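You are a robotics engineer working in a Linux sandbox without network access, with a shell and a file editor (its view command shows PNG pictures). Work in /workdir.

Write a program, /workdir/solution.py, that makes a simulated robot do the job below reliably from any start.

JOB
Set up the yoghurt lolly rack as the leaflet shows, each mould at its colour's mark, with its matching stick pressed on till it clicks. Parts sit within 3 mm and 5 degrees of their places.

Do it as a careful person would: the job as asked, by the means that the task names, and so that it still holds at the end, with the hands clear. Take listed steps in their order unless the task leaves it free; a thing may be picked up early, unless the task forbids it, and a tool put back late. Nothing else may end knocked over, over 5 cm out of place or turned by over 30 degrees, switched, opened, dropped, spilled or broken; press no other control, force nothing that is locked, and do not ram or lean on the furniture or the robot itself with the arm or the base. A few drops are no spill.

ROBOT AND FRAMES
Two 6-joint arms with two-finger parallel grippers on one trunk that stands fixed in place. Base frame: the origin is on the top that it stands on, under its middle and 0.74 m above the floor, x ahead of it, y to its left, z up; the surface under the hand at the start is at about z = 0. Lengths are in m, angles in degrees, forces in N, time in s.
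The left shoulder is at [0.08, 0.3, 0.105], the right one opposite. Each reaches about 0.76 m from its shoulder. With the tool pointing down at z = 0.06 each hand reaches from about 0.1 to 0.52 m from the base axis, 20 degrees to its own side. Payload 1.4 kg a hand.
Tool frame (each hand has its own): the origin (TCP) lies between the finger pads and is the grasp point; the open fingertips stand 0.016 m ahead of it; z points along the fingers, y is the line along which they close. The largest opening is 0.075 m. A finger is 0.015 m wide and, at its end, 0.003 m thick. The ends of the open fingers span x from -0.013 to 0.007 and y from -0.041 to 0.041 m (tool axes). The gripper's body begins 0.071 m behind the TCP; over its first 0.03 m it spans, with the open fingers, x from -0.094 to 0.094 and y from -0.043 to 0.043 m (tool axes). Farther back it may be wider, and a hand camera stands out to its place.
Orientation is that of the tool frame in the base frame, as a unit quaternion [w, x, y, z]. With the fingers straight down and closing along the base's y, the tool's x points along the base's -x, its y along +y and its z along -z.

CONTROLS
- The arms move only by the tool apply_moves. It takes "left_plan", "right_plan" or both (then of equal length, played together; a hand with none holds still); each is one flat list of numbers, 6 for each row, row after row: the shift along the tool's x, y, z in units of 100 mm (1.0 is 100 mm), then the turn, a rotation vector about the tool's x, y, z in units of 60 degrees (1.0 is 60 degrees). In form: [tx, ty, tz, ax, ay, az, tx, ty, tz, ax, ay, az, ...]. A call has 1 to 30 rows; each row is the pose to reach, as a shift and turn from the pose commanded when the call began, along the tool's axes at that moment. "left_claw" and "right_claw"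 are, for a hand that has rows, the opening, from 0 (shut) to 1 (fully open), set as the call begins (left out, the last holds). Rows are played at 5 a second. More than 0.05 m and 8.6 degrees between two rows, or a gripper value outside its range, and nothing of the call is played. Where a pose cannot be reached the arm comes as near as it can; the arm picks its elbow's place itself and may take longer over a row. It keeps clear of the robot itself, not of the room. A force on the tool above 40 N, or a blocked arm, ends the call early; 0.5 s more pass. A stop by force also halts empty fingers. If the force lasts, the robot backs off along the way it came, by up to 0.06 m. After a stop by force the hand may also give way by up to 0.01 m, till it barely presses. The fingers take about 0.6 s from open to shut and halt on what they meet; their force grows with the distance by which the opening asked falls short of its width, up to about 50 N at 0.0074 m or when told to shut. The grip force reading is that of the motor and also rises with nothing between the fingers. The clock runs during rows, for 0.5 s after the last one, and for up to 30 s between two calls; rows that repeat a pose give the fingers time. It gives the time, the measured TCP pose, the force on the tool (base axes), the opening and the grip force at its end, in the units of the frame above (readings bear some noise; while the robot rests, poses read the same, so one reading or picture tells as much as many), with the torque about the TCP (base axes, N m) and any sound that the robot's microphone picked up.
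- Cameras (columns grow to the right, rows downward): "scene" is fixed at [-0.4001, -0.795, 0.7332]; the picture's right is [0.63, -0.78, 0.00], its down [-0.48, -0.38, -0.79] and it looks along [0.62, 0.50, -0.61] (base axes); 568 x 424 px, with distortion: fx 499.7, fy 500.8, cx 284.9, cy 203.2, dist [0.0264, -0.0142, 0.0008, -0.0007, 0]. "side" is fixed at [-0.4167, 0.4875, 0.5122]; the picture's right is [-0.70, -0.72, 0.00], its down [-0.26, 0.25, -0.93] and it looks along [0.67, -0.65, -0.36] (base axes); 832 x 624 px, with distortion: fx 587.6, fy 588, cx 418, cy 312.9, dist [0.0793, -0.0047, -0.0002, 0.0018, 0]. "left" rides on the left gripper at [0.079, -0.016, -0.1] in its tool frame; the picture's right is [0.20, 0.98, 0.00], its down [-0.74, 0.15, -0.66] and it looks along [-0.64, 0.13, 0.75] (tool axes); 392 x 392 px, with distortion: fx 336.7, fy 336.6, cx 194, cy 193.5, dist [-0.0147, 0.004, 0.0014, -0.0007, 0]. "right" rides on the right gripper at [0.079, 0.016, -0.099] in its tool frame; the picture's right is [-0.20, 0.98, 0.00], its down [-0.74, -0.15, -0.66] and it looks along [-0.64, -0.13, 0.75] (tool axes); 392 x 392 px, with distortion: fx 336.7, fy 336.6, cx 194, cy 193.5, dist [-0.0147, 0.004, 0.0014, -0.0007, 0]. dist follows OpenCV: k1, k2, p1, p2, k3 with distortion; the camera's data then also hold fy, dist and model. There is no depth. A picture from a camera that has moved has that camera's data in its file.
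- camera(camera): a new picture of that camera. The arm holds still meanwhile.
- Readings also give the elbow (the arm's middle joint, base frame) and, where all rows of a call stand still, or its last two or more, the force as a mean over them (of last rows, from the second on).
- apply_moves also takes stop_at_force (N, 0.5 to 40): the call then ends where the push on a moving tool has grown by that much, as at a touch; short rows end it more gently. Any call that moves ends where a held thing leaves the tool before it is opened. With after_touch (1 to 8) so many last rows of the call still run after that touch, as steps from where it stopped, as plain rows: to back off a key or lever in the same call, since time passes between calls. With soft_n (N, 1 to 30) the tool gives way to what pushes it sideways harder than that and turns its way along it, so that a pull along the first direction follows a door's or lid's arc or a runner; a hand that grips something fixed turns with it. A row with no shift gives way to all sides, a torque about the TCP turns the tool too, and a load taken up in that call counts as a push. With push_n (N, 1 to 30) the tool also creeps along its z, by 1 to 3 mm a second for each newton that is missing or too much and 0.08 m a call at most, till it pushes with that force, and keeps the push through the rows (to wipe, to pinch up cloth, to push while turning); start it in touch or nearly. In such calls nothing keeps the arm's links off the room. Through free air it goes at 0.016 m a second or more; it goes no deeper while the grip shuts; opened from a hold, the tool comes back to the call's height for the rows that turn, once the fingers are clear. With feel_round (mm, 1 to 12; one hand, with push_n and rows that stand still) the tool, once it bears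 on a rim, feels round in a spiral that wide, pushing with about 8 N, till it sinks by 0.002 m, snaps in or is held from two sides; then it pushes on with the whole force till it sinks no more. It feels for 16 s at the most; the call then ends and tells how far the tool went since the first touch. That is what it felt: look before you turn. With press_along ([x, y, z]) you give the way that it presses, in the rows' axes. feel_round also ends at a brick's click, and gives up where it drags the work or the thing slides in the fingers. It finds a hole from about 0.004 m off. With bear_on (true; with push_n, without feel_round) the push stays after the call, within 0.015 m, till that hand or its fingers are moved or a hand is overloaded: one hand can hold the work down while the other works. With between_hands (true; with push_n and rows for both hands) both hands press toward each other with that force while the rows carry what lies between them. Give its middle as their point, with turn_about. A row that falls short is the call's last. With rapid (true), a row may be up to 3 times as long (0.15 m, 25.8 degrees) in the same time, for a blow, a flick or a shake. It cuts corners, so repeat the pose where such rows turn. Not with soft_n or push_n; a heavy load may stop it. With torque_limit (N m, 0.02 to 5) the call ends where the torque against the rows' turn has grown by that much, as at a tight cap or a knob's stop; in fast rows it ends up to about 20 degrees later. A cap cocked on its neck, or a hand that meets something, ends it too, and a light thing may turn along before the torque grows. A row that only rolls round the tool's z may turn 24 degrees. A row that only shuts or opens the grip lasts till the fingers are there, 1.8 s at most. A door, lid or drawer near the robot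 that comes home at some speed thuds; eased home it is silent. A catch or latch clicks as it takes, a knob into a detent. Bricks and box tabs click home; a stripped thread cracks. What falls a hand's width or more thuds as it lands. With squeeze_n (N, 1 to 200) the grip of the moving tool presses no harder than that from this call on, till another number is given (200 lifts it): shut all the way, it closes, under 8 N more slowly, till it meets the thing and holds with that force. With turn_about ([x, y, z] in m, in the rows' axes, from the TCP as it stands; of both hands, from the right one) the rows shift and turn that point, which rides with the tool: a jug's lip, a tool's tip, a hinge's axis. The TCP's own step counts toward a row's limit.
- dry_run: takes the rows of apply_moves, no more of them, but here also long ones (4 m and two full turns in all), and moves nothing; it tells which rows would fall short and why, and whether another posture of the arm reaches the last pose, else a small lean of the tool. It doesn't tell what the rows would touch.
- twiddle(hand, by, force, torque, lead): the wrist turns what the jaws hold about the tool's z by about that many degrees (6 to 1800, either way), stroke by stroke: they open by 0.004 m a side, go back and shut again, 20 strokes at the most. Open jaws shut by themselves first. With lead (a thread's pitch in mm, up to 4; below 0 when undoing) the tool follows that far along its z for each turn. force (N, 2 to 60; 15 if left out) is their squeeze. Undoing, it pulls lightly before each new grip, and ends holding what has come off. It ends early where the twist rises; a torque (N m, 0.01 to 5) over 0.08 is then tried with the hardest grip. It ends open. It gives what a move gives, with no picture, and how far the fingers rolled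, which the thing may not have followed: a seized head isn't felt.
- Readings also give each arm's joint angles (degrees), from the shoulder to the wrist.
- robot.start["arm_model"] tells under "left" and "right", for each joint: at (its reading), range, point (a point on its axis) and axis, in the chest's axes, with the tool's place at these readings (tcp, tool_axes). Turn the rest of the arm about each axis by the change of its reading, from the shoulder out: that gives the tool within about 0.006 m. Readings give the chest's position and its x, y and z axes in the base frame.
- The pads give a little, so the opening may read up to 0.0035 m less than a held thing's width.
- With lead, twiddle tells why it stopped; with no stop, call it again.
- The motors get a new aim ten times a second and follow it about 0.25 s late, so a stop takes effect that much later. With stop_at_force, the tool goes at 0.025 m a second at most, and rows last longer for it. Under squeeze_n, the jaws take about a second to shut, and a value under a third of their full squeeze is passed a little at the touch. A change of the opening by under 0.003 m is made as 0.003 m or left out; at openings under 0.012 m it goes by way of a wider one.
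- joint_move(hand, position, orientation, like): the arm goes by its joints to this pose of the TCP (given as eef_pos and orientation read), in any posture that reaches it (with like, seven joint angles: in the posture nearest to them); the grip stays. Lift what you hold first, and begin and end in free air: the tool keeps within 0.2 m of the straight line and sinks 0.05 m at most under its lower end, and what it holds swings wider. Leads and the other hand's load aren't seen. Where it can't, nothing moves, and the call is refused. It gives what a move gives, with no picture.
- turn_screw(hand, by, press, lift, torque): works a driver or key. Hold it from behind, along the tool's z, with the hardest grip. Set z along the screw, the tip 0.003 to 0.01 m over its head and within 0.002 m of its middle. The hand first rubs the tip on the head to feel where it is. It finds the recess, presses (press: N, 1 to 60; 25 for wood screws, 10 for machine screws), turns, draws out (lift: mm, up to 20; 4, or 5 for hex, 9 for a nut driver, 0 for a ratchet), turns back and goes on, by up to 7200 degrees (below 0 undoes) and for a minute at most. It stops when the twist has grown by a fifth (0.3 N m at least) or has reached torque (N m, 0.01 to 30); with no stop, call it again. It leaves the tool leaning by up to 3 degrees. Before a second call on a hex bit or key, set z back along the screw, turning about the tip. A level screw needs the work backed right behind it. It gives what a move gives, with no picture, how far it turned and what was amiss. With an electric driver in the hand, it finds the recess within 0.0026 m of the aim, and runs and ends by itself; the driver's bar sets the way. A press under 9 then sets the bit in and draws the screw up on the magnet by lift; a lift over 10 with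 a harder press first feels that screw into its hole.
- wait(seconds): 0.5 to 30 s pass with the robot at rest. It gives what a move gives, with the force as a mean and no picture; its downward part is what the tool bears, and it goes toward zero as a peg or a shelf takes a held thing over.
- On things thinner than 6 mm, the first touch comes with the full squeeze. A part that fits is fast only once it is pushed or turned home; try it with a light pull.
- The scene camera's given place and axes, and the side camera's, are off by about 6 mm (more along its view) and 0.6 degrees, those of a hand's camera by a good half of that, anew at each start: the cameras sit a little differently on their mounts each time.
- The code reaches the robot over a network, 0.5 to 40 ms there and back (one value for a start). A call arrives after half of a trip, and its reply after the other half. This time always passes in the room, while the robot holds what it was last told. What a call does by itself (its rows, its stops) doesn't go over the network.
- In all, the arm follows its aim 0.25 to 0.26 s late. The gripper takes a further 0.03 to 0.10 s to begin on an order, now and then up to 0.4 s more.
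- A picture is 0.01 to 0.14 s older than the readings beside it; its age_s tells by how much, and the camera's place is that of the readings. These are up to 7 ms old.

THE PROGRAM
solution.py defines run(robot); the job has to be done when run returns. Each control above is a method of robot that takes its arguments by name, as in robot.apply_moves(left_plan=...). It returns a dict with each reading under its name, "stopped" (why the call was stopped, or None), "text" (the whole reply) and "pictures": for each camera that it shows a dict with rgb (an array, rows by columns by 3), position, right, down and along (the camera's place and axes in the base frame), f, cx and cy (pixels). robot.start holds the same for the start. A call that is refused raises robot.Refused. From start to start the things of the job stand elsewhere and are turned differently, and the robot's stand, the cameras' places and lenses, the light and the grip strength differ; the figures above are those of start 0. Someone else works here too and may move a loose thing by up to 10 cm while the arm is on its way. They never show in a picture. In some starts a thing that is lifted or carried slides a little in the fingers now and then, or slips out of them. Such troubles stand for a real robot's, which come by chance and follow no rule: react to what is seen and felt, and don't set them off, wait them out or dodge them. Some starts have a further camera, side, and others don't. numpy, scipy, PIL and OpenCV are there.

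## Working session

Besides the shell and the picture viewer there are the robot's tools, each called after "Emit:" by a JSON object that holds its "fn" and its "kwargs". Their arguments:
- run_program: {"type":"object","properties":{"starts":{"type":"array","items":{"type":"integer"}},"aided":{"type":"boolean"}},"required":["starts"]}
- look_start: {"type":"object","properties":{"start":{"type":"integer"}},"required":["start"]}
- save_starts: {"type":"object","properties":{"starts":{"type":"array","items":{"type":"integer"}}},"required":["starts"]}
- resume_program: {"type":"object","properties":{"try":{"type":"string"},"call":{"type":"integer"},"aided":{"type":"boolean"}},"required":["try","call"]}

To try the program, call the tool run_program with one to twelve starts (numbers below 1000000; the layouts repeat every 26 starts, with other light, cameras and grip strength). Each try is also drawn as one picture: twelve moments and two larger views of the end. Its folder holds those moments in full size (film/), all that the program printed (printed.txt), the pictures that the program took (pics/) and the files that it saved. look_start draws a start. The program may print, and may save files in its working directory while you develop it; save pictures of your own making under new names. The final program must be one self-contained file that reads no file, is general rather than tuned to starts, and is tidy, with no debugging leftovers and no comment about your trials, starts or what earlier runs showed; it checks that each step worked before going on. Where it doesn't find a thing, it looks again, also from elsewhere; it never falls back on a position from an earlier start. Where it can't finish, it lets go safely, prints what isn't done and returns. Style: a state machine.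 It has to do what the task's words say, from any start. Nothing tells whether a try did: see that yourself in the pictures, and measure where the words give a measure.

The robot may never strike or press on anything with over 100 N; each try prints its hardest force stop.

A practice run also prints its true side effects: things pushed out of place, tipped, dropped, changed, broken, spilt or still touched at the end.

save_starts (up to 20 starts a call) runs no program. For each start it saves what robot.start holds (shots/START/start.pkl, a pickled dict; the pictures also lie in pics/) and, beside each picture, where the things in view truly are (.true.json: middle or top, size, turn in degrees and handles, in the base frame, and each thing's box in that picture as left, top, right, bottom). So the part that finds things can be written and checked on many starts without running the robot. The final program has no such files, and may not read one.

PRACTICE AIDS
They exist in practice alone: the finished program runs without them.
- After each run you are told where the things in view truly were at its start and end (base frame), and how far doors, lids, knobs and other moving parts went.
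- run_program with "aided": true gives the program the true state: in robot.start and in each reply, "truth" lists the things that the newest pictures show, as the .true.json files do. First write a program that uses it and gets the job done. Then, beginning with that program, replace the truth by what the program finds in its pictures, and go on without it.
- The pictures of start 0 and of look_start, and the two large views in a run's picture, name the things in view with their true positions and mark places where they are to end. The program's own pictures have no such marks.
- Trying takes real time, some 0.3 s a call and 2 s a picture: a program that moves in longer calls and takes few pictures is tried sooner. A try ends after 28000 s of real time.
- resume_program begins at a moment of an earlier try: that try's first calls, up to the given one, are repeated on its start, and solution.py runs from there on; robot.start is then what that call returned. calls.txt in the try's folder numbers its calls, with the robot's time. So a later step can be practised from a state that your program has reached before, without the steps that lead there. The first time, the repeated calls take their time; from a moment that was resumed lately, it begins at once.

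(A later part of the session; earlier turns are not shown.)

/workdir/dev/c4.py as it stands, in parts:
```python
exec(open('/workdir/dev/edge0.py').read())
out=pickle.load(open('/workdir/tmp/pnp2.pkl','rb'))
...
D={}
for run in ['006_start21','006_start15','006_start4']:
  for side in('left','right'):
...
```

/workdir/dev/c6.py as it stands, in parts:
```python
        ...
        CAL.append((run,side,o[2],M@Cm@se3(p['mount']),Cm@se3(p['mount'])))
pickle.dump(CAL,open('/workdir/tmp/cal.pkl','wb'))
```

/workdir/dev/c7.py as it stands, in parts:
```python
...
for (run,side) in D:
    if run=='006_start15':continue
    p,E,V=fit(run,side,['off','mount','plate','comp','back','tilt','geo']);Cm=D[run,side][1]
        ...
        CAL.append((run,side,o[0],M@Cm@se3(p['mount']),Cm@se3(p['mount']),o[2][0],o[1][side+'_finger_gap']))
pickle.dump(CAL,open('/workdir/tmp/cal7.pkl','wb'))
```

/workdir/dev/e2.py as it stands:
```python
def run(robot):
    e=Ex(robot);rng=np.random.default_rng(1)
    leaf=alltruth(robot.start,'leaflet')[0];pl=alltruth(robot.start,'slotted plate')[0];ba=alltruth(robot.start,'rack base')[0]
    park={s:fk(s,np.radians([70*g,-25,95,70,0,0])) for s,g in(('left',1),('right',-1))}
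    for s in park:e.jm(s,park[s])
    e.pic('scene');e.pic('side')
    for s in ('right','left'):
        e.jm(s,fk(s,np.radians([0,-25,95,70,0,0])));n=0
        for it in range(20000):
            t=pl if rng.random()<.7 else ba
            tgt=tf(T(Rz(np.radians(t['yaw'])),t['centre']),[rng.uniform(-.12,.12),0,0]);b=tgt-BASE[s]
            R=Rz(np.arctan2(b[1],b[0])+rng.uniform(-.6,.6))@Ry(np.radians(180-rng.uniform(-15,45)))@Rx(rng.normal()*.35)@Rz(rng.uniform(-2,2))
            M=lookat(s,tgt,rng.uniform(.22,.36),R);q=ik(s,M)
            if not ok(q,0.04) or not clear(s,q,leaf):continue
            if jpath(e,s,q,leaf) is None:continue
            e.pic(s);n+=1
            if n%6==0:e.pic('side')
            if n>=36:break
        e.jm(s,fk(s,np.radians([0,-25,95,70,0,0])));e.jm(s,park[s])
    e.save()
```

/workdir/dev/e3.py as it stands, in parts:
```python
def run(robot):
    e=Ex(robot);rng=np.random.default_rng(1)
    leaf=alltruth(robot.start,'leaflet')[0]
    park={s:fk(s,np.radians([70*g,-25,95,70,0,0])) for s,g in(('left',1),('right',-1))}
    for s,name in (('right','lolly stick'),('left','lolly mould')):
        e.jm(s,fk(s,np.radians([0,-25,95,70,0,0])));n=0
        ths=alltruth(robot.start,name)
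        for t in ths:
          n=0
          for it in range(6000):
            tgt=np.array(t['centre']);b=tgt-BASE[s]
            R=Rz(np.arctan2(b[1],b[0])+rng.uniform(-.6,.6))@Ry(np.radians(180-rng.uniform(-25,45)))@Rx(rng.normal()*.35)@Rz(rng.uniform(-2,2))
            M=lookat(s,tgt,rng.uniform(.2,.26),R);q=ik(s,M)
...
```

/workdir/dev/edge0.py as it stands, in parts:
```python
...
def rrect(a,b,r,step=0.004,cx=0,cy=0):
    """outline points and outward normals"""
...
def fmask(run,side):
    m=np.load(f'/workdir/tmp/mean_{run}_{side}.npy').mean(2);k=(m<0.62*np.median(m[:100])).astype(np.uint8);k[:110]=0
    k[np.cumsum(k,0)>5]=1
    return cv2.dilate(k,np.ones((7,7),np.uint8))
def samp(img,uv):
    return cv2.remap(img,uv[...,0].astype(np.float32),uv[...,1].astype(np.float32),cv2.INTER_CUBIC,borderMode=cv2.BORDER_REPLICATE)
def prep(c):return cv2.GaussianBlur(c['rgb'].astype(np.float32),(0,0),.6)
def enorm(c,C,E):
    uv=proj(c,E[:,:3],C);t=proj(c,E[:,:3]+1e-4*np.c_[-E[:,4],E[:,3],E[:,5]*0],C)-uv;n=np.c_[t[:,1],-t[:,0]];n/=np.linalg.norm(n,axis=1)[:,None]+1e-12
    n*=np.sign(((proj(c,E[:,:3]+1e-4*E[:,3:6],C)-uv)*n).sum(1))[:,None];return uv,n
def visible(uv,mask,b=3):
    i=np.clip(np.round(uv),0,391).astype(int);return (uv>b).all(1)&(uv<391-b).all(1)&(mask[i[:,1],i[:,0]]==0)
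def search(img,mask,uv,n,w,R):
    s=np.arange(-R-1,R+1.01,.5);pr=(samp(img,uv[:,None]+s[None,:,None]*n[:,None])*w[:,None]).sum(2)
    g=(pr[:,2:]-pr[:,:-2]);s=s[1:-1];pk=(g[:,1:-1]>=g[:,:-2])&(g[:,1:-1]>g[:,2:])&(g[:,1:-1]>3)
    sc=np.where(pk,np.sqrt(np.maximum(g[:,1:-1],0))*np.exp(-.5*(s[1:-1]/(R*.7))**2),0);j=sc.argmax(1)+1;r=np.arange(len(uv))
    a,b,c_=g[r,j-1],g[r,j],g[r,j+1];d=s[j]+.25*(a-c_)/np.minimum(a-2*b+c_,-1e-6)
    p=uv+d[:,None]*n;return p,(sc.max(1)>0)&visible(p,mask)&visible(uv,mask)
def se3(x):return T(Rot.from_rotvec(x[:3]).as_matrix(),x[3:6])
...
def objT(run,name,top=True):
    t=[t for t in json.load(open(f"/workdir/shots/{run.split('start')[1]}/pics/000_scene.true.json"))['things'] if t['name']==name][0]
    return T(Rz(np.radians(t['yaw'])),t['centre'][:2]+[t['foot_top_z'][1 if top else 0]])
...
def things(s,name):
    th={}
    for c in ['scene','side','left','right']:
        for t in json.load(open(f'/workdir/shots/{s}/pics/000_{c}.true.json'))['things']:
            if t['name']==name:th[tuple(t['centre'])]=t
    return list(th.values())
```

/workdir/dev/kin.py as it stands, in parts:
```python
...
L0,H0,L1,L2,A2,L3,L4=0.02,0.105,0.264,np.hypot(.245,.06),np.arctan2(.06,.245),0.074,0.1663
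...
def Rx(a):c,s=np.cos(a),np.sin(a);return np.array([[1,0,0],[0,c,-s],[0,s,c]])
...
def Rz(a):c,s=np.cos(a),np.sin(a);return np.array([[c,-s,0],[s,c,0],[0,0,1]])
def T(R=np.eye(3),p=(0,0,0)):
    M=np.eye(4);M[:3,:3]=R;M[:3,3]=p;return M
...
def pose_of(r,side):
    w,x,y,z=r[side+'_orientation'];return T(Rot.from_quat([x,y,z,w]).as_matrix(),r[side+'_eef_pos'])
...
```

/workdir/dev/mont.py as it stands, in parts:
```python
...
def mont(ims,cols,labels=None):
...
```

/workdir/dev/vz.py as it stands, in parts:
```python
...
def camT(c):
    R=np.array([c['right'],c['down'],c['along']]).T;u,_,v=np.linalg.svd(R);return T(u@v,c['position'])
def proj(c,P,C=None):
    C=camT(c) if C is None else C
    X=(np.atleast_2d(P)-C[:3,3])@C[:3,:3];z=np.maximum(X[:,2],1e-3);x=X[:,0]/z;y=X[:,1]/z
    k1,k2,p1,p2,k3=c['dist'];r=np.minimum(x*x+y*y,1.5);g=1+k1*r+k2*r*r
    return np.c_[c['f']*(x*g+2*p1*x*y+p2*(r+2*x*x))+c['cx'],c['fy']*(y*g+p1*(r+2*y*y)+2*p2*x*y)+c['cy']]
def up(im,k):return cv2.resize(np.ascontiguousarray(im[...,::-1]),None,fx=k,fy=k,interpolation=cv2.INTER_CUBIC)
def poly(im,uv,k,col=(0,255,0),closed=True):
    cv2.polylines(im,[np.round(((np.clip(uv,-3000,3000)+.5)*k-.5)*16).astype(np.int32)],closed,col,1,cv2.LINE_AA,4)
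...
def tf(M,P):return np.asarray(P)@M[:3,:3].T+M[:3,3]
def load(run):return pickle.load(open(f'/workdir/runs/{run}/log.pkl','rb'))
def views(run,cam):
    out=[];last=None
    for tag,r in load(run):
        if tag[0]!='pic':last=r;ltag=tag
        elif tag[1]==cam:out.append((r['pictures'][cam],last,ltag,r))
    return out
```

```bash
cd /workdir; rm -f tmp/*.png; cat > dev/colstat.py <<'E'
exec(open('/workdir/dev/edge0.py').read())
img=np.full((800,1400,3),255,np.uint8)
def px(c):return np.c_[(c[:,0]+1.2)*200,(2.9-c[:,1])*200].astype(int)
def feat(p):L=np.log(p.astype(float)+6);return np.c_[L[:,0]-L[:,1],L[:,1]-L[:,2]]
tab=[]
for s in range(32):
    d=pickle.load(open(f'shots/{s}/start.pkl','rb'))
    for cam in('scene','side'):
        im=cv2.GaussianBlur(d['pictures'][cam]['rgb'],(0,0),.7)
        f=feat(im.reshape(-1,3));v=im.reshape(-1,3).mean(1);w=np.median(f[(v>60)],0);tab.append(np.r_[w,np.median(v)])
        for t in json.load(open(f'shots/{s}/pics/000_{cam}.true.json'))['things']:
            if t['name'] not in('lolly mould','lolly stick','stick block') or 'box' not in t:continue
            b=[max(0,x) for x in t['box']];p=im[b[1]:b[3],b[0]:b[2]].reshape(-1,3)
            if not len(p):continue
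            p=p[np.random.randint(len(p),size=120)];f=feat(p)
            for o,ff in((0,f),(700,f-w)):
                for (u,v),col in zip(px(ff),p):cv2.circle(img,(int(u)+o,int(v)),1,[int(min(255,x*1.2)) for x in col[::-1]],-1)
for o in(0,700):
  for x in np.arange(-1,2.1,.5):u=int((x+1.2)*200)+o;cv2.line(img,(u,0),(u,900),(200,200,200));cv2.putText(img,str(x),(u,12),0,.4,(0,0,0))
for y in np.arange(-1,3.1,.5):v=int((2.9-y)*200);cv2.line(img,(0,v),(1400,v),(200,200,200));cv2.putText(img,str(y),(0,v),0,.4,(0,0,0))
cv2.imwrite('tmp/a.png',img);print(np.percentile(tab,[0,10,50,90,100],axis=0))
E
python3 dev/colstat.py
```

```text
[[ -0.0513   0.0438  68.    ]
 [ -0.0163   0.0768  83.7333]
 [  0.0245   0.1284 101.8333]
 [  0.0689   0.1786 118.0667]
 [  0.1119   0.2248 132.    ]]
```

View /workdir/tmp/a.png

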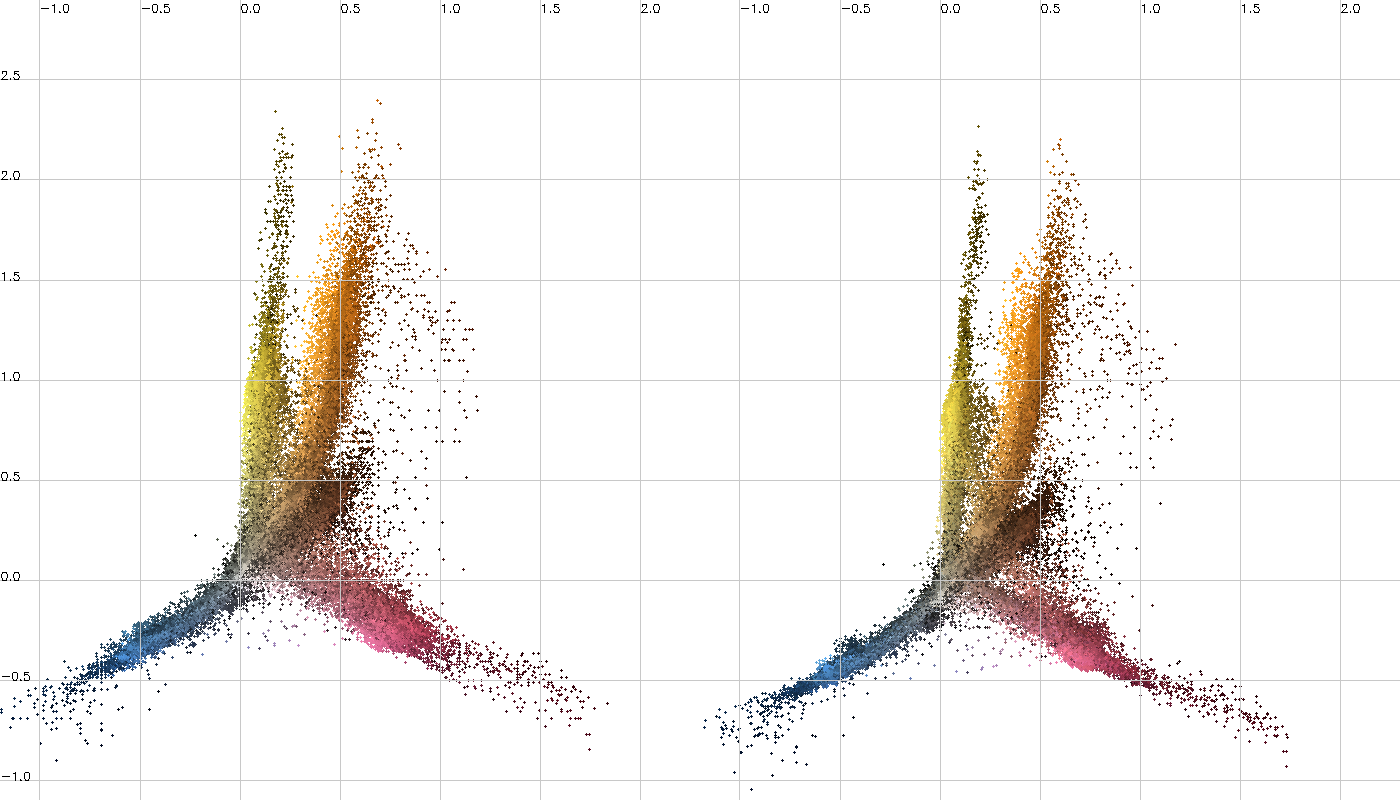

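```bash
cd /workdir; rm -f tmp/*.png; python3 - <<'E'
exec(open('/workdir/dev/edge0.py').read())
CAL=pickle.load(open('tmp/cal7.pkl','rb'));ims=[]
for r,side,c,C,Cm,tag,gap in CAL:
    if tag=='gap' and r=='006_start21' and side=='right' and not .05<gap<.06:
        im=up((255*(c['rgb']/255.)**.6).astype(np.uint8),2);print(gap)
        for s in(1,-1):
            for z in np.arange(.016,-.08,-.02):poly(im,proj(c,[[.007,s*gap/2,z],[-.013,s*gap/2,z]],Cm),2,closed=False)
        ims.append(im[200:])
cv2.imwrite('tmp/a.png',mont(ims,2))
E
```

```text
0.0382
0.0191
0.0
0.0749
```

View /workdir/tmp/a.png

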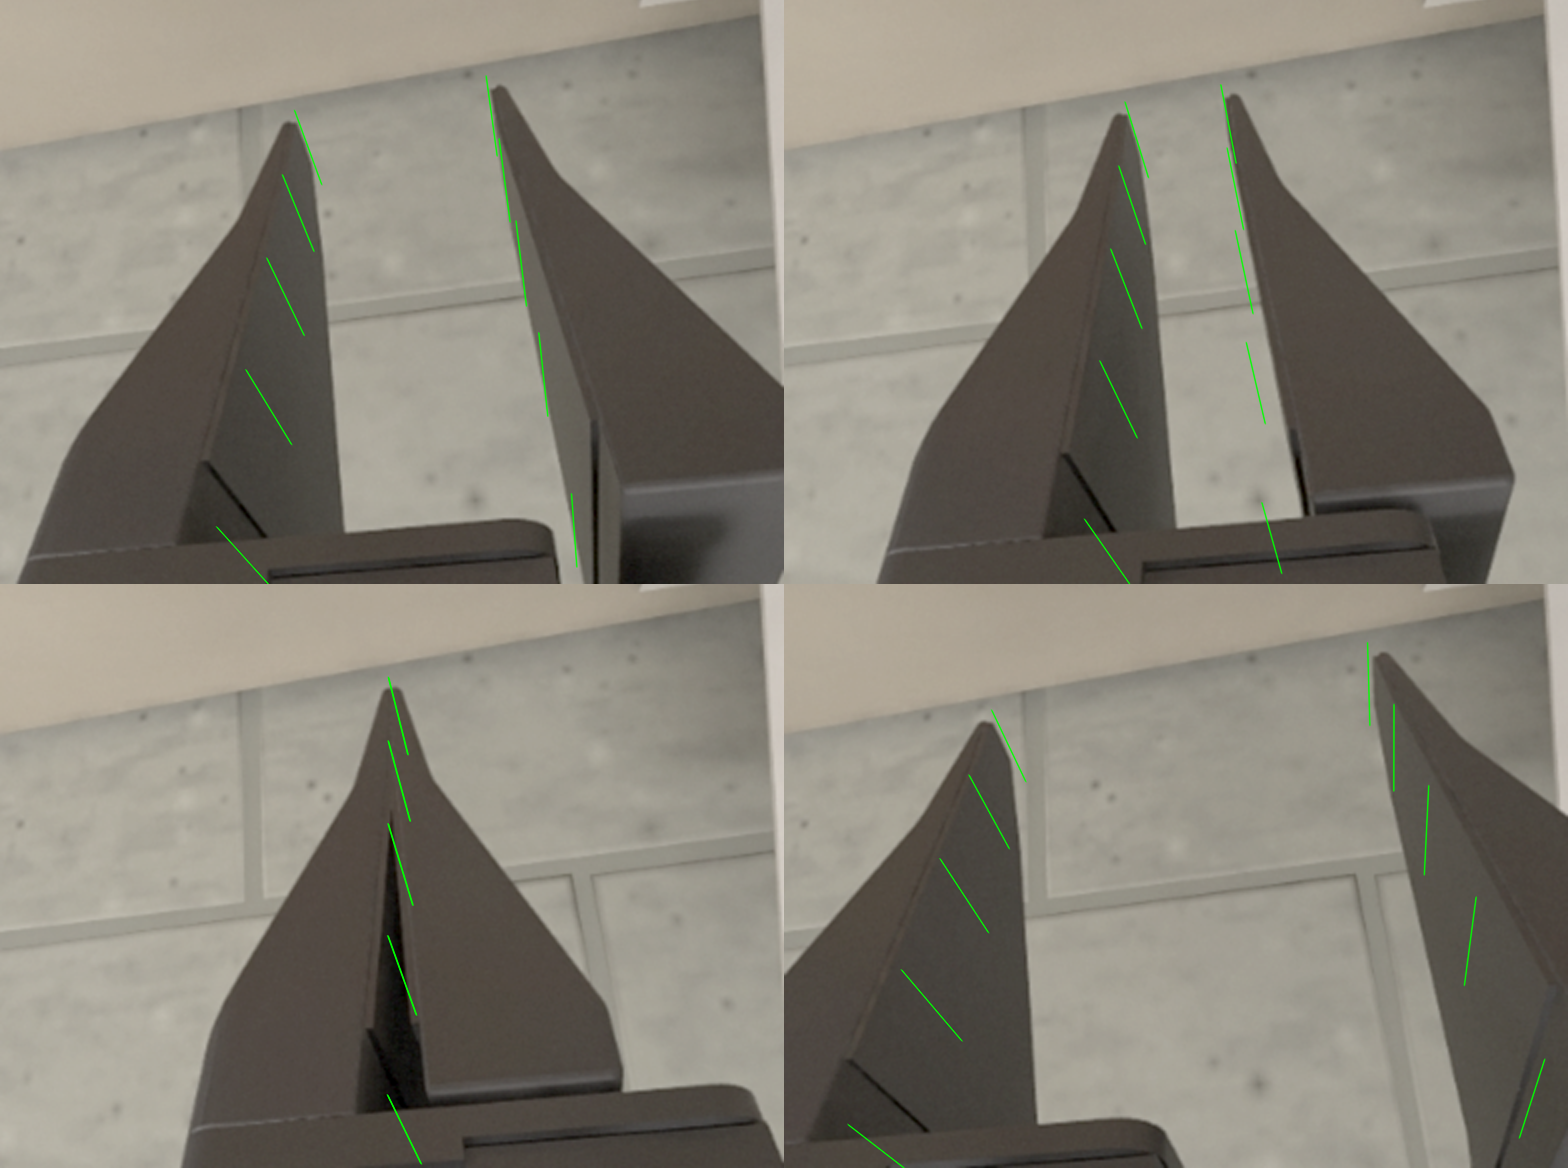

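```bash
cd /workdir; mkdir -p src; cat > src/10_geometry.py <<'E'
"""Assembles the yoghurt lolly rack: plate on its posts, five moulds, five sticks.

The arms' readings are off by degrees, so every picture of a known part also
calibrates the arm that took it. Parts are found by fitting their outlines,
grasps and paths are planned against the parts found, and a state machine
checks each step before it takes the next.
"""
import itertools

import cv2
import numpy as np

# --------------------------------------------------------------------------
# Rigid motions. Poses are 4 x 4 matrices; a twist is (rotation, shift).
# --------------------------------------------------------------------------

DEG = np.pi / 180
MM = 1e-3
X, Y, Z = 0, 1, 2


def shift(x=0.0, y=0.0, z=0.0):
    x, y, z = np.broadcast_arrays(x, y, z)
    pose = np.tile(np.eye(4), x.shape + (1, 1))
    pose[..., 0, 3], pose[..., 1, 3], pose[..., 2, 3] = x, y, z
    return pose


def turn(axis, angle):
    angle = np.asarray(angle, float)
    i, j = (axis + 1) % 3, (axis + 2) % 3
    pose = np.tile(np.eye(4), angle.shape + (1, 1))
    pose[..., i, i] = pose[..., j, j] = np.cos(angle)
    pose[..., j, i] = np.sin(angle)
    pose[..., i, j] = -pose[..., j, i]
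    return pose


def flat(x, y, yaw, z=0.0):
    return shift(x, y, z) @ turn(Z, yaw)


def inverse(pose):
    result = np.array(pose)
    result[..., :3, :3] = np.swapaxes(pose[..., :3, :3], -1, -2)
    result[..., :3, 3:] = -result[..., :3, :3] @ pose[..., :3, 3:]
    return result


def apply(pose, points):
    return np.asarray(points) @ np.swapaxes(pose[..., :3, :3], -1, -2) + (
        pose[..., None, :3, 3] if pose.ndim > 2 else pose[:3, 3])


def from_twist(twist):
    pose = shift(*twist[3:])
    pose[:3, :3] = cv2.Rodrigues(np.array(twist[:3], float))[0]
    return pose


def to_twist(pose):
    r = pose[:3, :3]
    axis = np.array([r[2, 1] - r[1, 2], r[0, 2] - r[2, 0], r[1, 0] - r[0, 1]]) / 2
    sine, cosine = np.linalg.norm(axis), (np.trace(r) - 1) / 2
    if cosine < -0.9:
        return np.r_[cv2.Rodrigues(np.array(r))[0].ravel(), pose[:3, 3]]
    return np.r_[axis * np.arctan2(sine, cosine) / max(sine, 1e-12), pose[:3, 3]]


def adjoint(pose):
    """Takes twists from the axes of `pose` to those of its parent."""
    r, (x, y, z) = pose[:3, :3], pose[:3, 3]
    result = np.zeros((6, 6))
    result[:3, :3] = result[3:, 3:] = r
    result[3:, :3] = np.array([[0, -z, y], [z, 0, -x], [-y, x, 0]]) @ r
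    return result


def difference(a, b):
    """The distance and the angle between two poses."""
    twist = to_twist(inverse(a) @ b)
    return np.linalg.norm(twist[3:]), np.linalg.norm(twist[:3])


def between(a, b, share):
    return a @ from_twist(to_twist(inverse(a) @ b) * share)


def heading(pose):
    return np.arctan2(pose[1, 0], pose[0, 0])


def spread(degrees, millimetres):
    """The six standard deviations of a twist."""
    return np.r_[np.broadcast_to(degrees, 3) * DEG, np.broadcast_to(millimetres, 3) * MM]


def ramp(value, low, high):
    return np.clip((value - low) / (high - low), 0, 1)


def unit(vectors):
    return vectors / np.maximum(np.linalg.norm(vectors, axis=-1, keepdims=True), 1e-12)

E
cat > dev/sil.py <<'E'
# prototype silhouette machinery for measuring shapes
exec(open('/workdir/dev/edge0.py').read())
def outline(c,Zp,parts,spacing=3):
    H=[]
    for V in parts:
        uv=proj(c,tf(Zp,V),np.eye(4));i=cv2.convexHull(uv.astype(np.float32),returnPoints=False).ravel();a=uv[i];e=np.roll(a,-1,0)-a;L=np.linalg.norm(e,axis=1)+1e-9
        n=np.c_[e[:,1],-e[:,0]]/L[:,None];H.append((i,a,n,L))
    out=[];off=np.cumsum([0]+[len(V) for V in parts])
    for k,(i,a,n,L) in enumerate(H):
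        cum=np.r_[0,np.cumsum(L)];s=np.arange(spacing/2,cum[-1],spacing);j=np.searchsorted(cum,s)-1;t=(s-cum[j])/L[j]
        j2=(j+1)%len(i);uv=a[j]*(1-t[:,None])+a[j2]*t[:,None];keep=np.ones(len(s),bool)
        for m,(_,a2,n2,_) in enumerate(H):
            if m!=k:keep&=((uv+1.5*n[j])@n2.T-(a2*n2).sum(1)).max(1)>.5
        out.append(np.c_[i[j]+off[k],i[j2]+off[k],t,n[j]][keep])
    o=np.vstack(out);return o[:,0].astype(int),o[:,1].astype(int),o[:,2:3],o[:,3:]
def pts(parts,O):V=np.vstack(parts);return V[O[0]]*(1-O[2])+V[O[1]]*O[2]
E
cat > dev/f1.py <<'E'
exec(open('/workdir/dev/sil.py').read())
CAL=pickle.load(open('/workdir/tmp/cal7.pkl','rb'))
def lg(D):return np.r_[Rot.from_matrix(D[:3,:3]).as_rotvec(),D[:3,3]]
#  A1 A2 A3 B1 B2 B3 C1 C2 C3 D2
V0=np.array([[4,0,16],[4,2.2,16],[-8,0,16],[6,.7,-11],[6,7,-11],[-30,.7,-11],[8,3,-68],[8,28,-54],[-78,2,-68],[8,28,-68]])/1000
def fingers(V,gap):
    V=V.copy();V[5]=V[2]+(V[8]-V[2])*.32
    P=[]
    for s in(1,-1):
        W=(V+[0,gap/2,0])*[1,s,1];P+=[W[:6],W[3:]]
    return P
cams={};obs=[]
for r,side,c,C,Cm,tag,gap in CAL:
    if tag=='gap':cams[r,side]=[Cm,Cm,np.array([.15,.15,.15,.7,.7,.7])];obs.append(((r,side),c,gap,side))
for s in range(32):
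    d=pickle.load(open(f'/workdir/shots/{s}/start.pkl','rb'))
    for side in('left','right'):
        c=d['pictures'][side];Cm=np.linalg.inv(pose_of(d,side))@camT(c);cams[s,side]=[Cm,Cm,np.array([.4,.4,.4,2.5,2.5,5])];obs.append(((s,side),c,.075,side))
V=V0.copy();keys=list(cams);U=np.array([1/57.3]*3+[.001]*3)
SV=np.array([[3,.5,.2],[3,1,.2],[3,.3,.2],[3,1,3],[3,3,5],[1,1,1],[3,2,1],[5,5,5],[10,1.5,1],[5,5,1]]).ravel()/1000
for it,R in enumerate([24,16,10,6,4,3,2,2,1.5,1.5,1.5]):
    n=30+6*len(keys);H=np.zeros((n,n));b=np.zeros(n);RM=[]
    for key,c,gap,side in obs:
        Cm=cams[key][0];parts=fingers(V,gap);O=outline(c,np.linalg.inv(Cm),parts);uv=proj(c,pts(parts,O),Cm);nn=O[3]
        img=np.log(prep(c)+10)*60;p,k=search(img,np.zeros((392,392),np.uint8),uv,nn,np.ones((len(uv),3))/3,R);k&=uv[:,1]<295
        res=lambda V,Cm:((proj(c,pts(fingers(V,gap),O)[k],Cm)-p[k])*nn[k]).sum(1)
        r0=res(V,Cm);w=1/np.sqrt(1+(r0/(R/4))**2)/(.6 if R<5 else R/4);RM.append(1.48*np.median(np.abs(r0)))
        Jv=np.array([(res(V+e.reshape(-1,3)*1e-5,Cm)-r0)/1e-5 for e in np.eye(30)]).T
        Jp=np.array([(res(V,Cm@se3(e*1e-5))-r0)/1e-5 for e in np.eye(6)]).T
        J=np.c_[Jv,Jp]*w[:,None];ix=np.r_[np.arange(30),30+6*keys.index(key)+np.arange(6)];H[np.ix_(ix,ix)]+=J.T@J;b[ix]+=J.T@(r0*w)
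    sig=np.r_[SV,np.concatenate([cams[k][2]*U for k in keys])];x=np.r_[(V-V0).ravel(),np.concatenate([lg(np.linalg.inv(cams[k][1])@cams[k][0]) for k in keys])]
    d=-np.linalg.solve(H+np.diag(sig**-2.),b+x/sig**2);V=V+d[:30].reshape(-1,3)
    for i,k in enumerate(keys):cams[k][0]=cams[k][0]@se3(d[30+6*i:36+6*i])
    print(R,np.percentile(RM,[50,90,100]).round(2),flush=True)
print((V*1000).round(1).tolist());X=(x[30:].reshape(-1,6)/U);print(X[:4].round(2));print(X[4::2].mean(0).round(2),X[5::2].mean(0).round(2),X[4:].std(0).round(2))
for side in('left','right'):
    G=np.array([lg(cams[s,side][1]) for s in range(32)])/U;Tt=np.array([lg(cams[s,side][0]) for s in range(32)])/U
    print(side,'given',G.mean(0).round(2),G.std(0).round(2),'true',Tt.mean(0).round(2),Tt.std(0).round(2))
pickle.dump((V,cams),open('/workdir/tmp/finger.pkl','wb'))
E
time python3 dev/f1.py
```

```text
24 [ 6.37 12.22 19.39]
16 [0.8  2.62 8.7 ]
10 [0.39 0.87 4.47]
6 [0.48 0.81 3.3 ]
4 [0.4  0.76 2.67]
3 [0.43 0.63 2.74]
2 [0.35 0.57 2.86]
2 [0.3  0.42 3.1 ]
1.5 [0.41 0.53 2.02]
1.5 [0.41 0.54 1.39]
1.5 [0.41 0.54 1.28]
[[4.8, 0.3, 16.3], [5.9, 2.6, 15.8], [-6.5, -0.2, 14.9], [8.9, -0.1, 8.3], [6.1, 7.3, -11.2], [-30.0, 0.7, -11.0], [10.2, 4.3, -68.0], [5.3, 25.3, -54.5], [-67.1, 2.7, -54.4], [4.4, 25.5, -68.0]]
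[[ 0.01  0.26 -0.44 -0.87 -1.13  1.25]
 [ 0.09  0.24 -0.24 -0.77 -1.13  1.73]
 [ 0.1  -0.26  0.32  1.05 -1.    1.48]
 [ 0.08  0.28 -0.18 -0.65  0.72  0.03]]
[-0.09  0.05 -0.06  0.3   0.1  -2.64] [ 0.07  0.1   0.03  0.22 -0.24  2.67] [0.19 0.14 0.21 2.05 1.84 4.79]
left given [-34.37 -27.93  74.73  78.57 -16.76 -98.17] [0.07 0.07 0.07 0.38 0.18 0.43] true [ -34.43  -28.     74.62   80.27  -16.75 -100.31] [0.15 0.19 0.13 2.21 1.85 2.91]
right given [ -29.49  -36.23   96.79   80.41   16.28 -100.61] [0.07 0.07 0.07 0.43 0.19 0.49] true [-29.55 -36.07  96.81  78.82  16.12 -98.51] [0.21 0.17 0.24 2.63 2.27 3.69]
real	0m9.240s
user	0m7.562s
sys	0m0.719s
```

```bash
cd /workdir; rm -f tmp/*.png; cat > dev/g1.py <<'E'
exec(open('/workdir/dev/sil.py').read())
CAL=[x for x in pickle.load(open('/workdir/tmp/cal7.pkl','rb')) if x[5]=='jp']+[x for x in pickle.load(open('/workdir/tmp/cal.pkl','rb')) if x[0]!='006_start15']
def lg(D):return np.r_[Rot.from_matrix(D[:3,:3]).as_rotvec(),D[:3,3]]
def ramp(x,a,b):return np.clip((x-a)/(b-a),0,1)
def ring(a,b,r,z,m=4):
    an=(np.arange(4)[:,None]+np.linspace(0,1,m))*np.pi/2;c=np.array([(1,1),(-1,1),(-1,-1),(1,-1)])[:,None]*[a/2-r,b/2-r]
    P=(c+r*np.stack([np.cos(an),np.sin(an)],-1)).reshape(-1,2);return np.c_[P,np.full(len(P),z)]/1000
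def mould(g):return [np.vstack([ring(g['ba'],g['bb'],g['br'],0),ring(g['ta'],g['tb'],g['tr'],g['h'])])]
def stick(g):
    return [np.vstack([ring(g['ca'],g['cb'],g['cr'],0),ring(g['ca'],g['cb'],g['cr'],g['ct'])]),
      np.vstack([ring(g['pa'],g['pb'],4,0),ring(g['pa2'],g['pb2'],4,-g['ph'])]),
      np.vstack([ring(g['sa'],g['sb'],1.5,0,2),ring(g['sa'],g['sb'],1.5,-g['sl']+4,2),ring(g['sa2'],g['sb']-1,1,-g['sl'],2)]),
      np.vstack([ring(g['ha'],g['hb'],g['hr'],g['ct'],3),ring(g['ha2'],g['hb2'],g['hr'],g['hl']-g['hc'],3),ring(g['ha3'],g['hb3'],2,g['hl'],3)])]
HUE=dict(pink=(-65,-8,.3),orange=(50,77,.62),yellow=(77,105,.42),brown=(-5,38,.17),blue=(-170,-110,.28))
def member(c,col):
    L=np.log(cv2.GaussianBlur(c['rgb'].astype(np.float32),(0,0),.8)+6);f=np.dstack([L[...,0]-L[...,1],L[...,1]-L[...,2]]);f-=np.median(f[:150][np.hypot(*(f[:150]-[.05,.17]).transpose(2,0,1))<.2],0)
    h=np.degrees(np.arctan2(f[...,1],f[...,0]));r=np.hypot(f[...,0],f[...,1]);a,b,m=HUE[col]
    return (ramp(h,a-4,a+4)*ramp(h,b+4,b-4)*ramp(r,m*.7,m*1.2)).astype(np.float32)
def sils(img,mem,mask,uv,n,R):
    s=np.arange(-R-3,R+3.01,.5);P=uv[:,None]+s[None,:,None]*n[:,None];m=samp(mem,P);cs=np.c_[np.zeros(len(m)),np.cumsum(m,1)];j=np.arange(6,len(s)-6)
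    S=((cs[:,j]-cs[:,j-5])-(cs[:,j+7]-cs[:,j+2]))/5;b=(S*np.exp(-.5*(s[j]/R/1.2)**2)).argmax(1);r=np.arange(len(uv));good=S[r,b]>.4;b=j[b]
    pr=samp(img,P);g=np.zeros(m.shape);g[:,1:-1]=np.linalg.norm(pr[:,2:]-pr[:,:-2],axis=2);w=b[:,None]+np.arange(-3,4);k=g[r[:,None],w].argmax(1);good&=(k>0)&(k<6);b=b+k-3
    a,c0,c1=g[r,b-1],g[r,b],g[r,b+1];d=s[b]+.25*np.clip((a-c1)/np.minimum(a-2*c0+c1,-1e-6),-1,1);p=uv+d[:,None]*n
    return p,good&visible(p,mask)&visible(uv,mask)
COL=['pink','orange','yellow','brown','blue']
for name,fun,g in[('lolly mould',mould,dict(ba=40,bb=20,br=4,ta=48,tb=27,tr=5,h=85)),('lolly stick',stick,dict(ca=56,cb=35,cr=8,ct=4,pa=43,pb=22,pa2=41,pb2=20,ph=6,sa=11,sb=4,sa2=7,sl=53,ha=16,hb=8,hr=2.5,ha2=20,hb2=8,hc=4,ha3=14,hb3=5,hl=38))]:
    obs=[];g0=dict(g)
    for s in(4,21):
        run=f'006_start{s}'
        for t in things(s,name):
            if t['tilt'] not in(0,90):continue
            V=[(c,C,fmask(run,x[1])) for x in CAL for c,C in[x[2:4]] if x[0]==run and np.linalg.norm(C[:3,3]-t['centre'])<.33 and visible(proj(c,t['centre'],C),fmask(run,x[1]),40).all()]
            if not V:continue
            col=COL[np.argmax([sum(samp(member(c,k),proj(c,t['centre'],C)[None]+np.random.randn(1,50,2)*8).mean() for c,C,m in V) for k in COL])]
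            for c,C,mask in V:
                mem=member(c,col);img=prep(c);best=None
                for a in ([0] if t['tilt']==0 else [90,-90]):
                  for yw in ([0] if t['tilt']==0 else [0,90]):
                    X=T(Rz(np.radians(t['yaw']+yw))@Rx(np.radians(a)),t['centre'])@T(p=[0,0,-.0425 if fun is mould else .0075]);Zp=np.linalg.inv(C)@X;parts=fun(g);O=outline(c,Zp,parts);uv=proj(c,tf(Zp,pts(parts,O)),np.eye(4));k=sils(img,mem,mask,uv,O[3],5)[1].mean()
                    if best is None or k>best[0]:best=(k,Zp,a,yw)
                if best[0]>.55:obs.append([c,img,mem,mask,best[1],best[1],(s,col,t['yaw'],best[2:])])
    print(len(obs),set(o[6] for o in obs));keys=list(g)
    for R in[6,4,3,2,2,2,1.5,1.5,1.5]:
        H=np.eye(len(keys))/3**2;b=np.array([g[k]-g0[k] for k in keys])/3**2;RM=[];st=[]
        for o in obs:
            c,img,mem,mask,Zp,Z0,_=o;parts=fun(g);O=outline(c,Zp,parts);nn=O[3];uv=proj(c,tf(Zp,pts(parts,O)),np.eye(4));p,k=sils(img,mem,mask,uv,nn,R)
            res=lambda g,Zp:((proj(c,tf(Zp,pts(fun(g),O)[k]),np.eye(4))-p[k])*nn[k]).sum(1)
            r0=res(g,Zp);w=1/np.sqrt(1+(r0/(R/3))**2)/.7;RM.append(1.48*np.median(np.abs(r0)));sg=np.array([.02]*3+[.001]*3)*(1 if R<3 else 2)
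            Jg=np.vstack([np.array([(res({**g,a:g[a]+.01},Zp)-r0)/.01 for a in keys]).T*w[:,None],np.zeros((6,len(keys)))]);Jp=np.vstack([np.array([(res(g,Zp@se3(e*1e-5))-r0)/1e-5 for e in np.eye(6)]).T*w[:,None],np.diag(1/sg)]);rr=np.r_[r0*w,lg(np.linalg.inv(Z0)@Zp)/sg]
            Q,_=np.linalg.qr(Jp);J2=Jg-Q@(Q.T@Jg);H+=J2.T@J2;b+=J2.T@rr;st.append((Jp,Jg,rr))
        d=-np.linalg.solve(H,b)
        for a,x in zip(keys,d):g[a]+=x
        for o,(Jp,Jg,rr) in zip(obs,st):o[4]=o[4]@se3(np.linalg.lstsq(Jp,-rr-Jg@d,rcond=None)[0])
    print(np.percentile(RM,[50,90]).round(2),{a:round(float(g[a]),1) for a in keys});E=np.array([lg(np.linalg.inv(o[5])@o[4]) for o in obs])*([57.3]*3+[1000]*3);print(E.mean(0).round(2),E.std(0).round(2))
E
time python3 dev/g1.py
cat > dev/g2.py <<'E'
exec(open('/workdir/dev/edge0.py').read())
CAL=pickle.load(open('/workdir/tmp/cal.pkl','rb'))
def lg(D):return np.r_[Rot.from_matrix(D[:3,:3]).as_rotvec(),D[:3,3]]
g=dict(a=.043,b=.024,z0=.004,z1=.011,L=.32,W=.04);keys=list(g)
def edges(g,eye):
    E=[]
    for i in range(5):
        P0,N=rrect(.043,.024,.005);P=P0*[g['a']/.043,g['b']/.024]+[(i-2)*.064,0];face=-((eye[:2]-P0-[(i-2)*.064,0])*N).sum(1)>0
        E.append(np.c_[P,np.where(face,g['z0'],g['z1']),-N,0*face])
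    P0,N=rrect(.32,.04,0);face=((eye[:2]-P0)*N).sum(1)>0;E.append(np.c_[P0*[g['L']/.32,g['W']/.04],np.where(face,g['z0'],g['z1']),N,0*face])
    E=np.vstack(E);return np.c_[E,np.ones((len(E),3))/3]
B={r:objT(r,'rack base',False) for r in ['006_start21','006_start15','006_start4']};runs=list(B);vs={}
for R in[5,4,3,2,2,2]:
    n=6+9;H=np.eye(n)*1;b=np.zeros(n);RM=[]
    for run,side,c,C,_ in CAL:
        Cb=np.linalg.inv(B[run])@C;eye=Cb[:3,3];E=edges(g,eye);uv,nn=enorm(c,Cb,E);p,k=search(prep(c),fmask(run,side),uv,nn,E[:,6:],R)
        if k.sum()<120:continue
        res=lambda g,x:((proj(c,tf(T(Rz(x[0]),[x[1],x[2],0]),edges(g,eye)[k,:3]),Cb)-p[k])*nn[k]).sum(1)
        r0=res(g,[0,0,0]);w=1/np.sqrt(1+(r0/(R/3))**2);RM.append(1.48*np.median(np.abs(r0)));J=np.zeros((len(r0),n))
        J[:,:6]=np.array([(res({**g,a:g[a]+1e-5},[0,0,0])-r0)/1e-5 for a in keys]).T;i=6+3*runs.index(run);J[:,i:i+3]=np.array([(res(g,e*1e-5)-r0)/1e-5 for e in np.eye(3)]).T
        J*=w[:,None];H+=J.T@J;b+=J.T@(r0*w)
    d=-np.linalg.solve(H,b)
    for a,x in zip(keys,d):g[a]+=x
    for i,r in enumerate(runs):B[r]=B[r]@T(Rz(d[6+3*i]),[d[7+3*i],d[8+3*i],0])
print(len(RM),np.median(RM),{a:round(float(g[a])*1000,2) for a in keys})
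E
python3 dev/g2.py
```

```text
34 {(21, 'orange', 168.0, (0, 0)), (4, 'pink', -73.0, (0, 0)), (4, 'orange', -81.0, (0, 0)), (4, 'brown', -12.0, (0, 0)), (4, 'blue', 81.0, (0, 0)), (21, 'blue', -98.0, (0, 0))}
[0.24 0.4 ] {'ba': 37.4, 'bb': 19.4, 'br': 5.1, 'ta': 48.5, 'tb': 27.2, 'tr': 6.9, 'h': 83.9}
[-0.17  0.26  0.27 -0.13  0.42  0.44] [0.49 0.49 0.89 1.08 1.89 0.88]
13 {(21, 'yellow', -79.0, (90, 0)), (4, 'pink', -90.0, (0, 0)), (21, 'brown', -93.0, (90, 0))}
[0.19 0.35] {'ca': 55.6, 'cb': 34.3, 'cr': 8.2, 'ct': 3.6, 'pa': 44.9, 'pb': 21.9, 'pa2': 39.3, 'pb2': 18.5, 'ph': 6.5, 'sa': 12.1, 'sb': 3.4, 'sa2': 8.0, 'sl': 55.6, 'ha': 18.1, 'hb': 7.9, 'hr': 3.1, 'ha2': 21.9, 'hb2': 7.7, 'hc': 4.1, 'ha3': 15.6, 'hb3': 6.3, 'hl': 39.5}
[-0.28 -0.13 -0.04  0.31  0.77 -0.28] [0.25 0.4  0.29 0.72 0.97 1.16]
51 0.5717075141427724 {'a': 40.85, 'b': 22.22, 'z0': 7.51, 'z1': 14.56, 'L': 320.11, 'W': 40.08}
real	0m9.061s
user	0m8.116s
sys	0m0.445s
```

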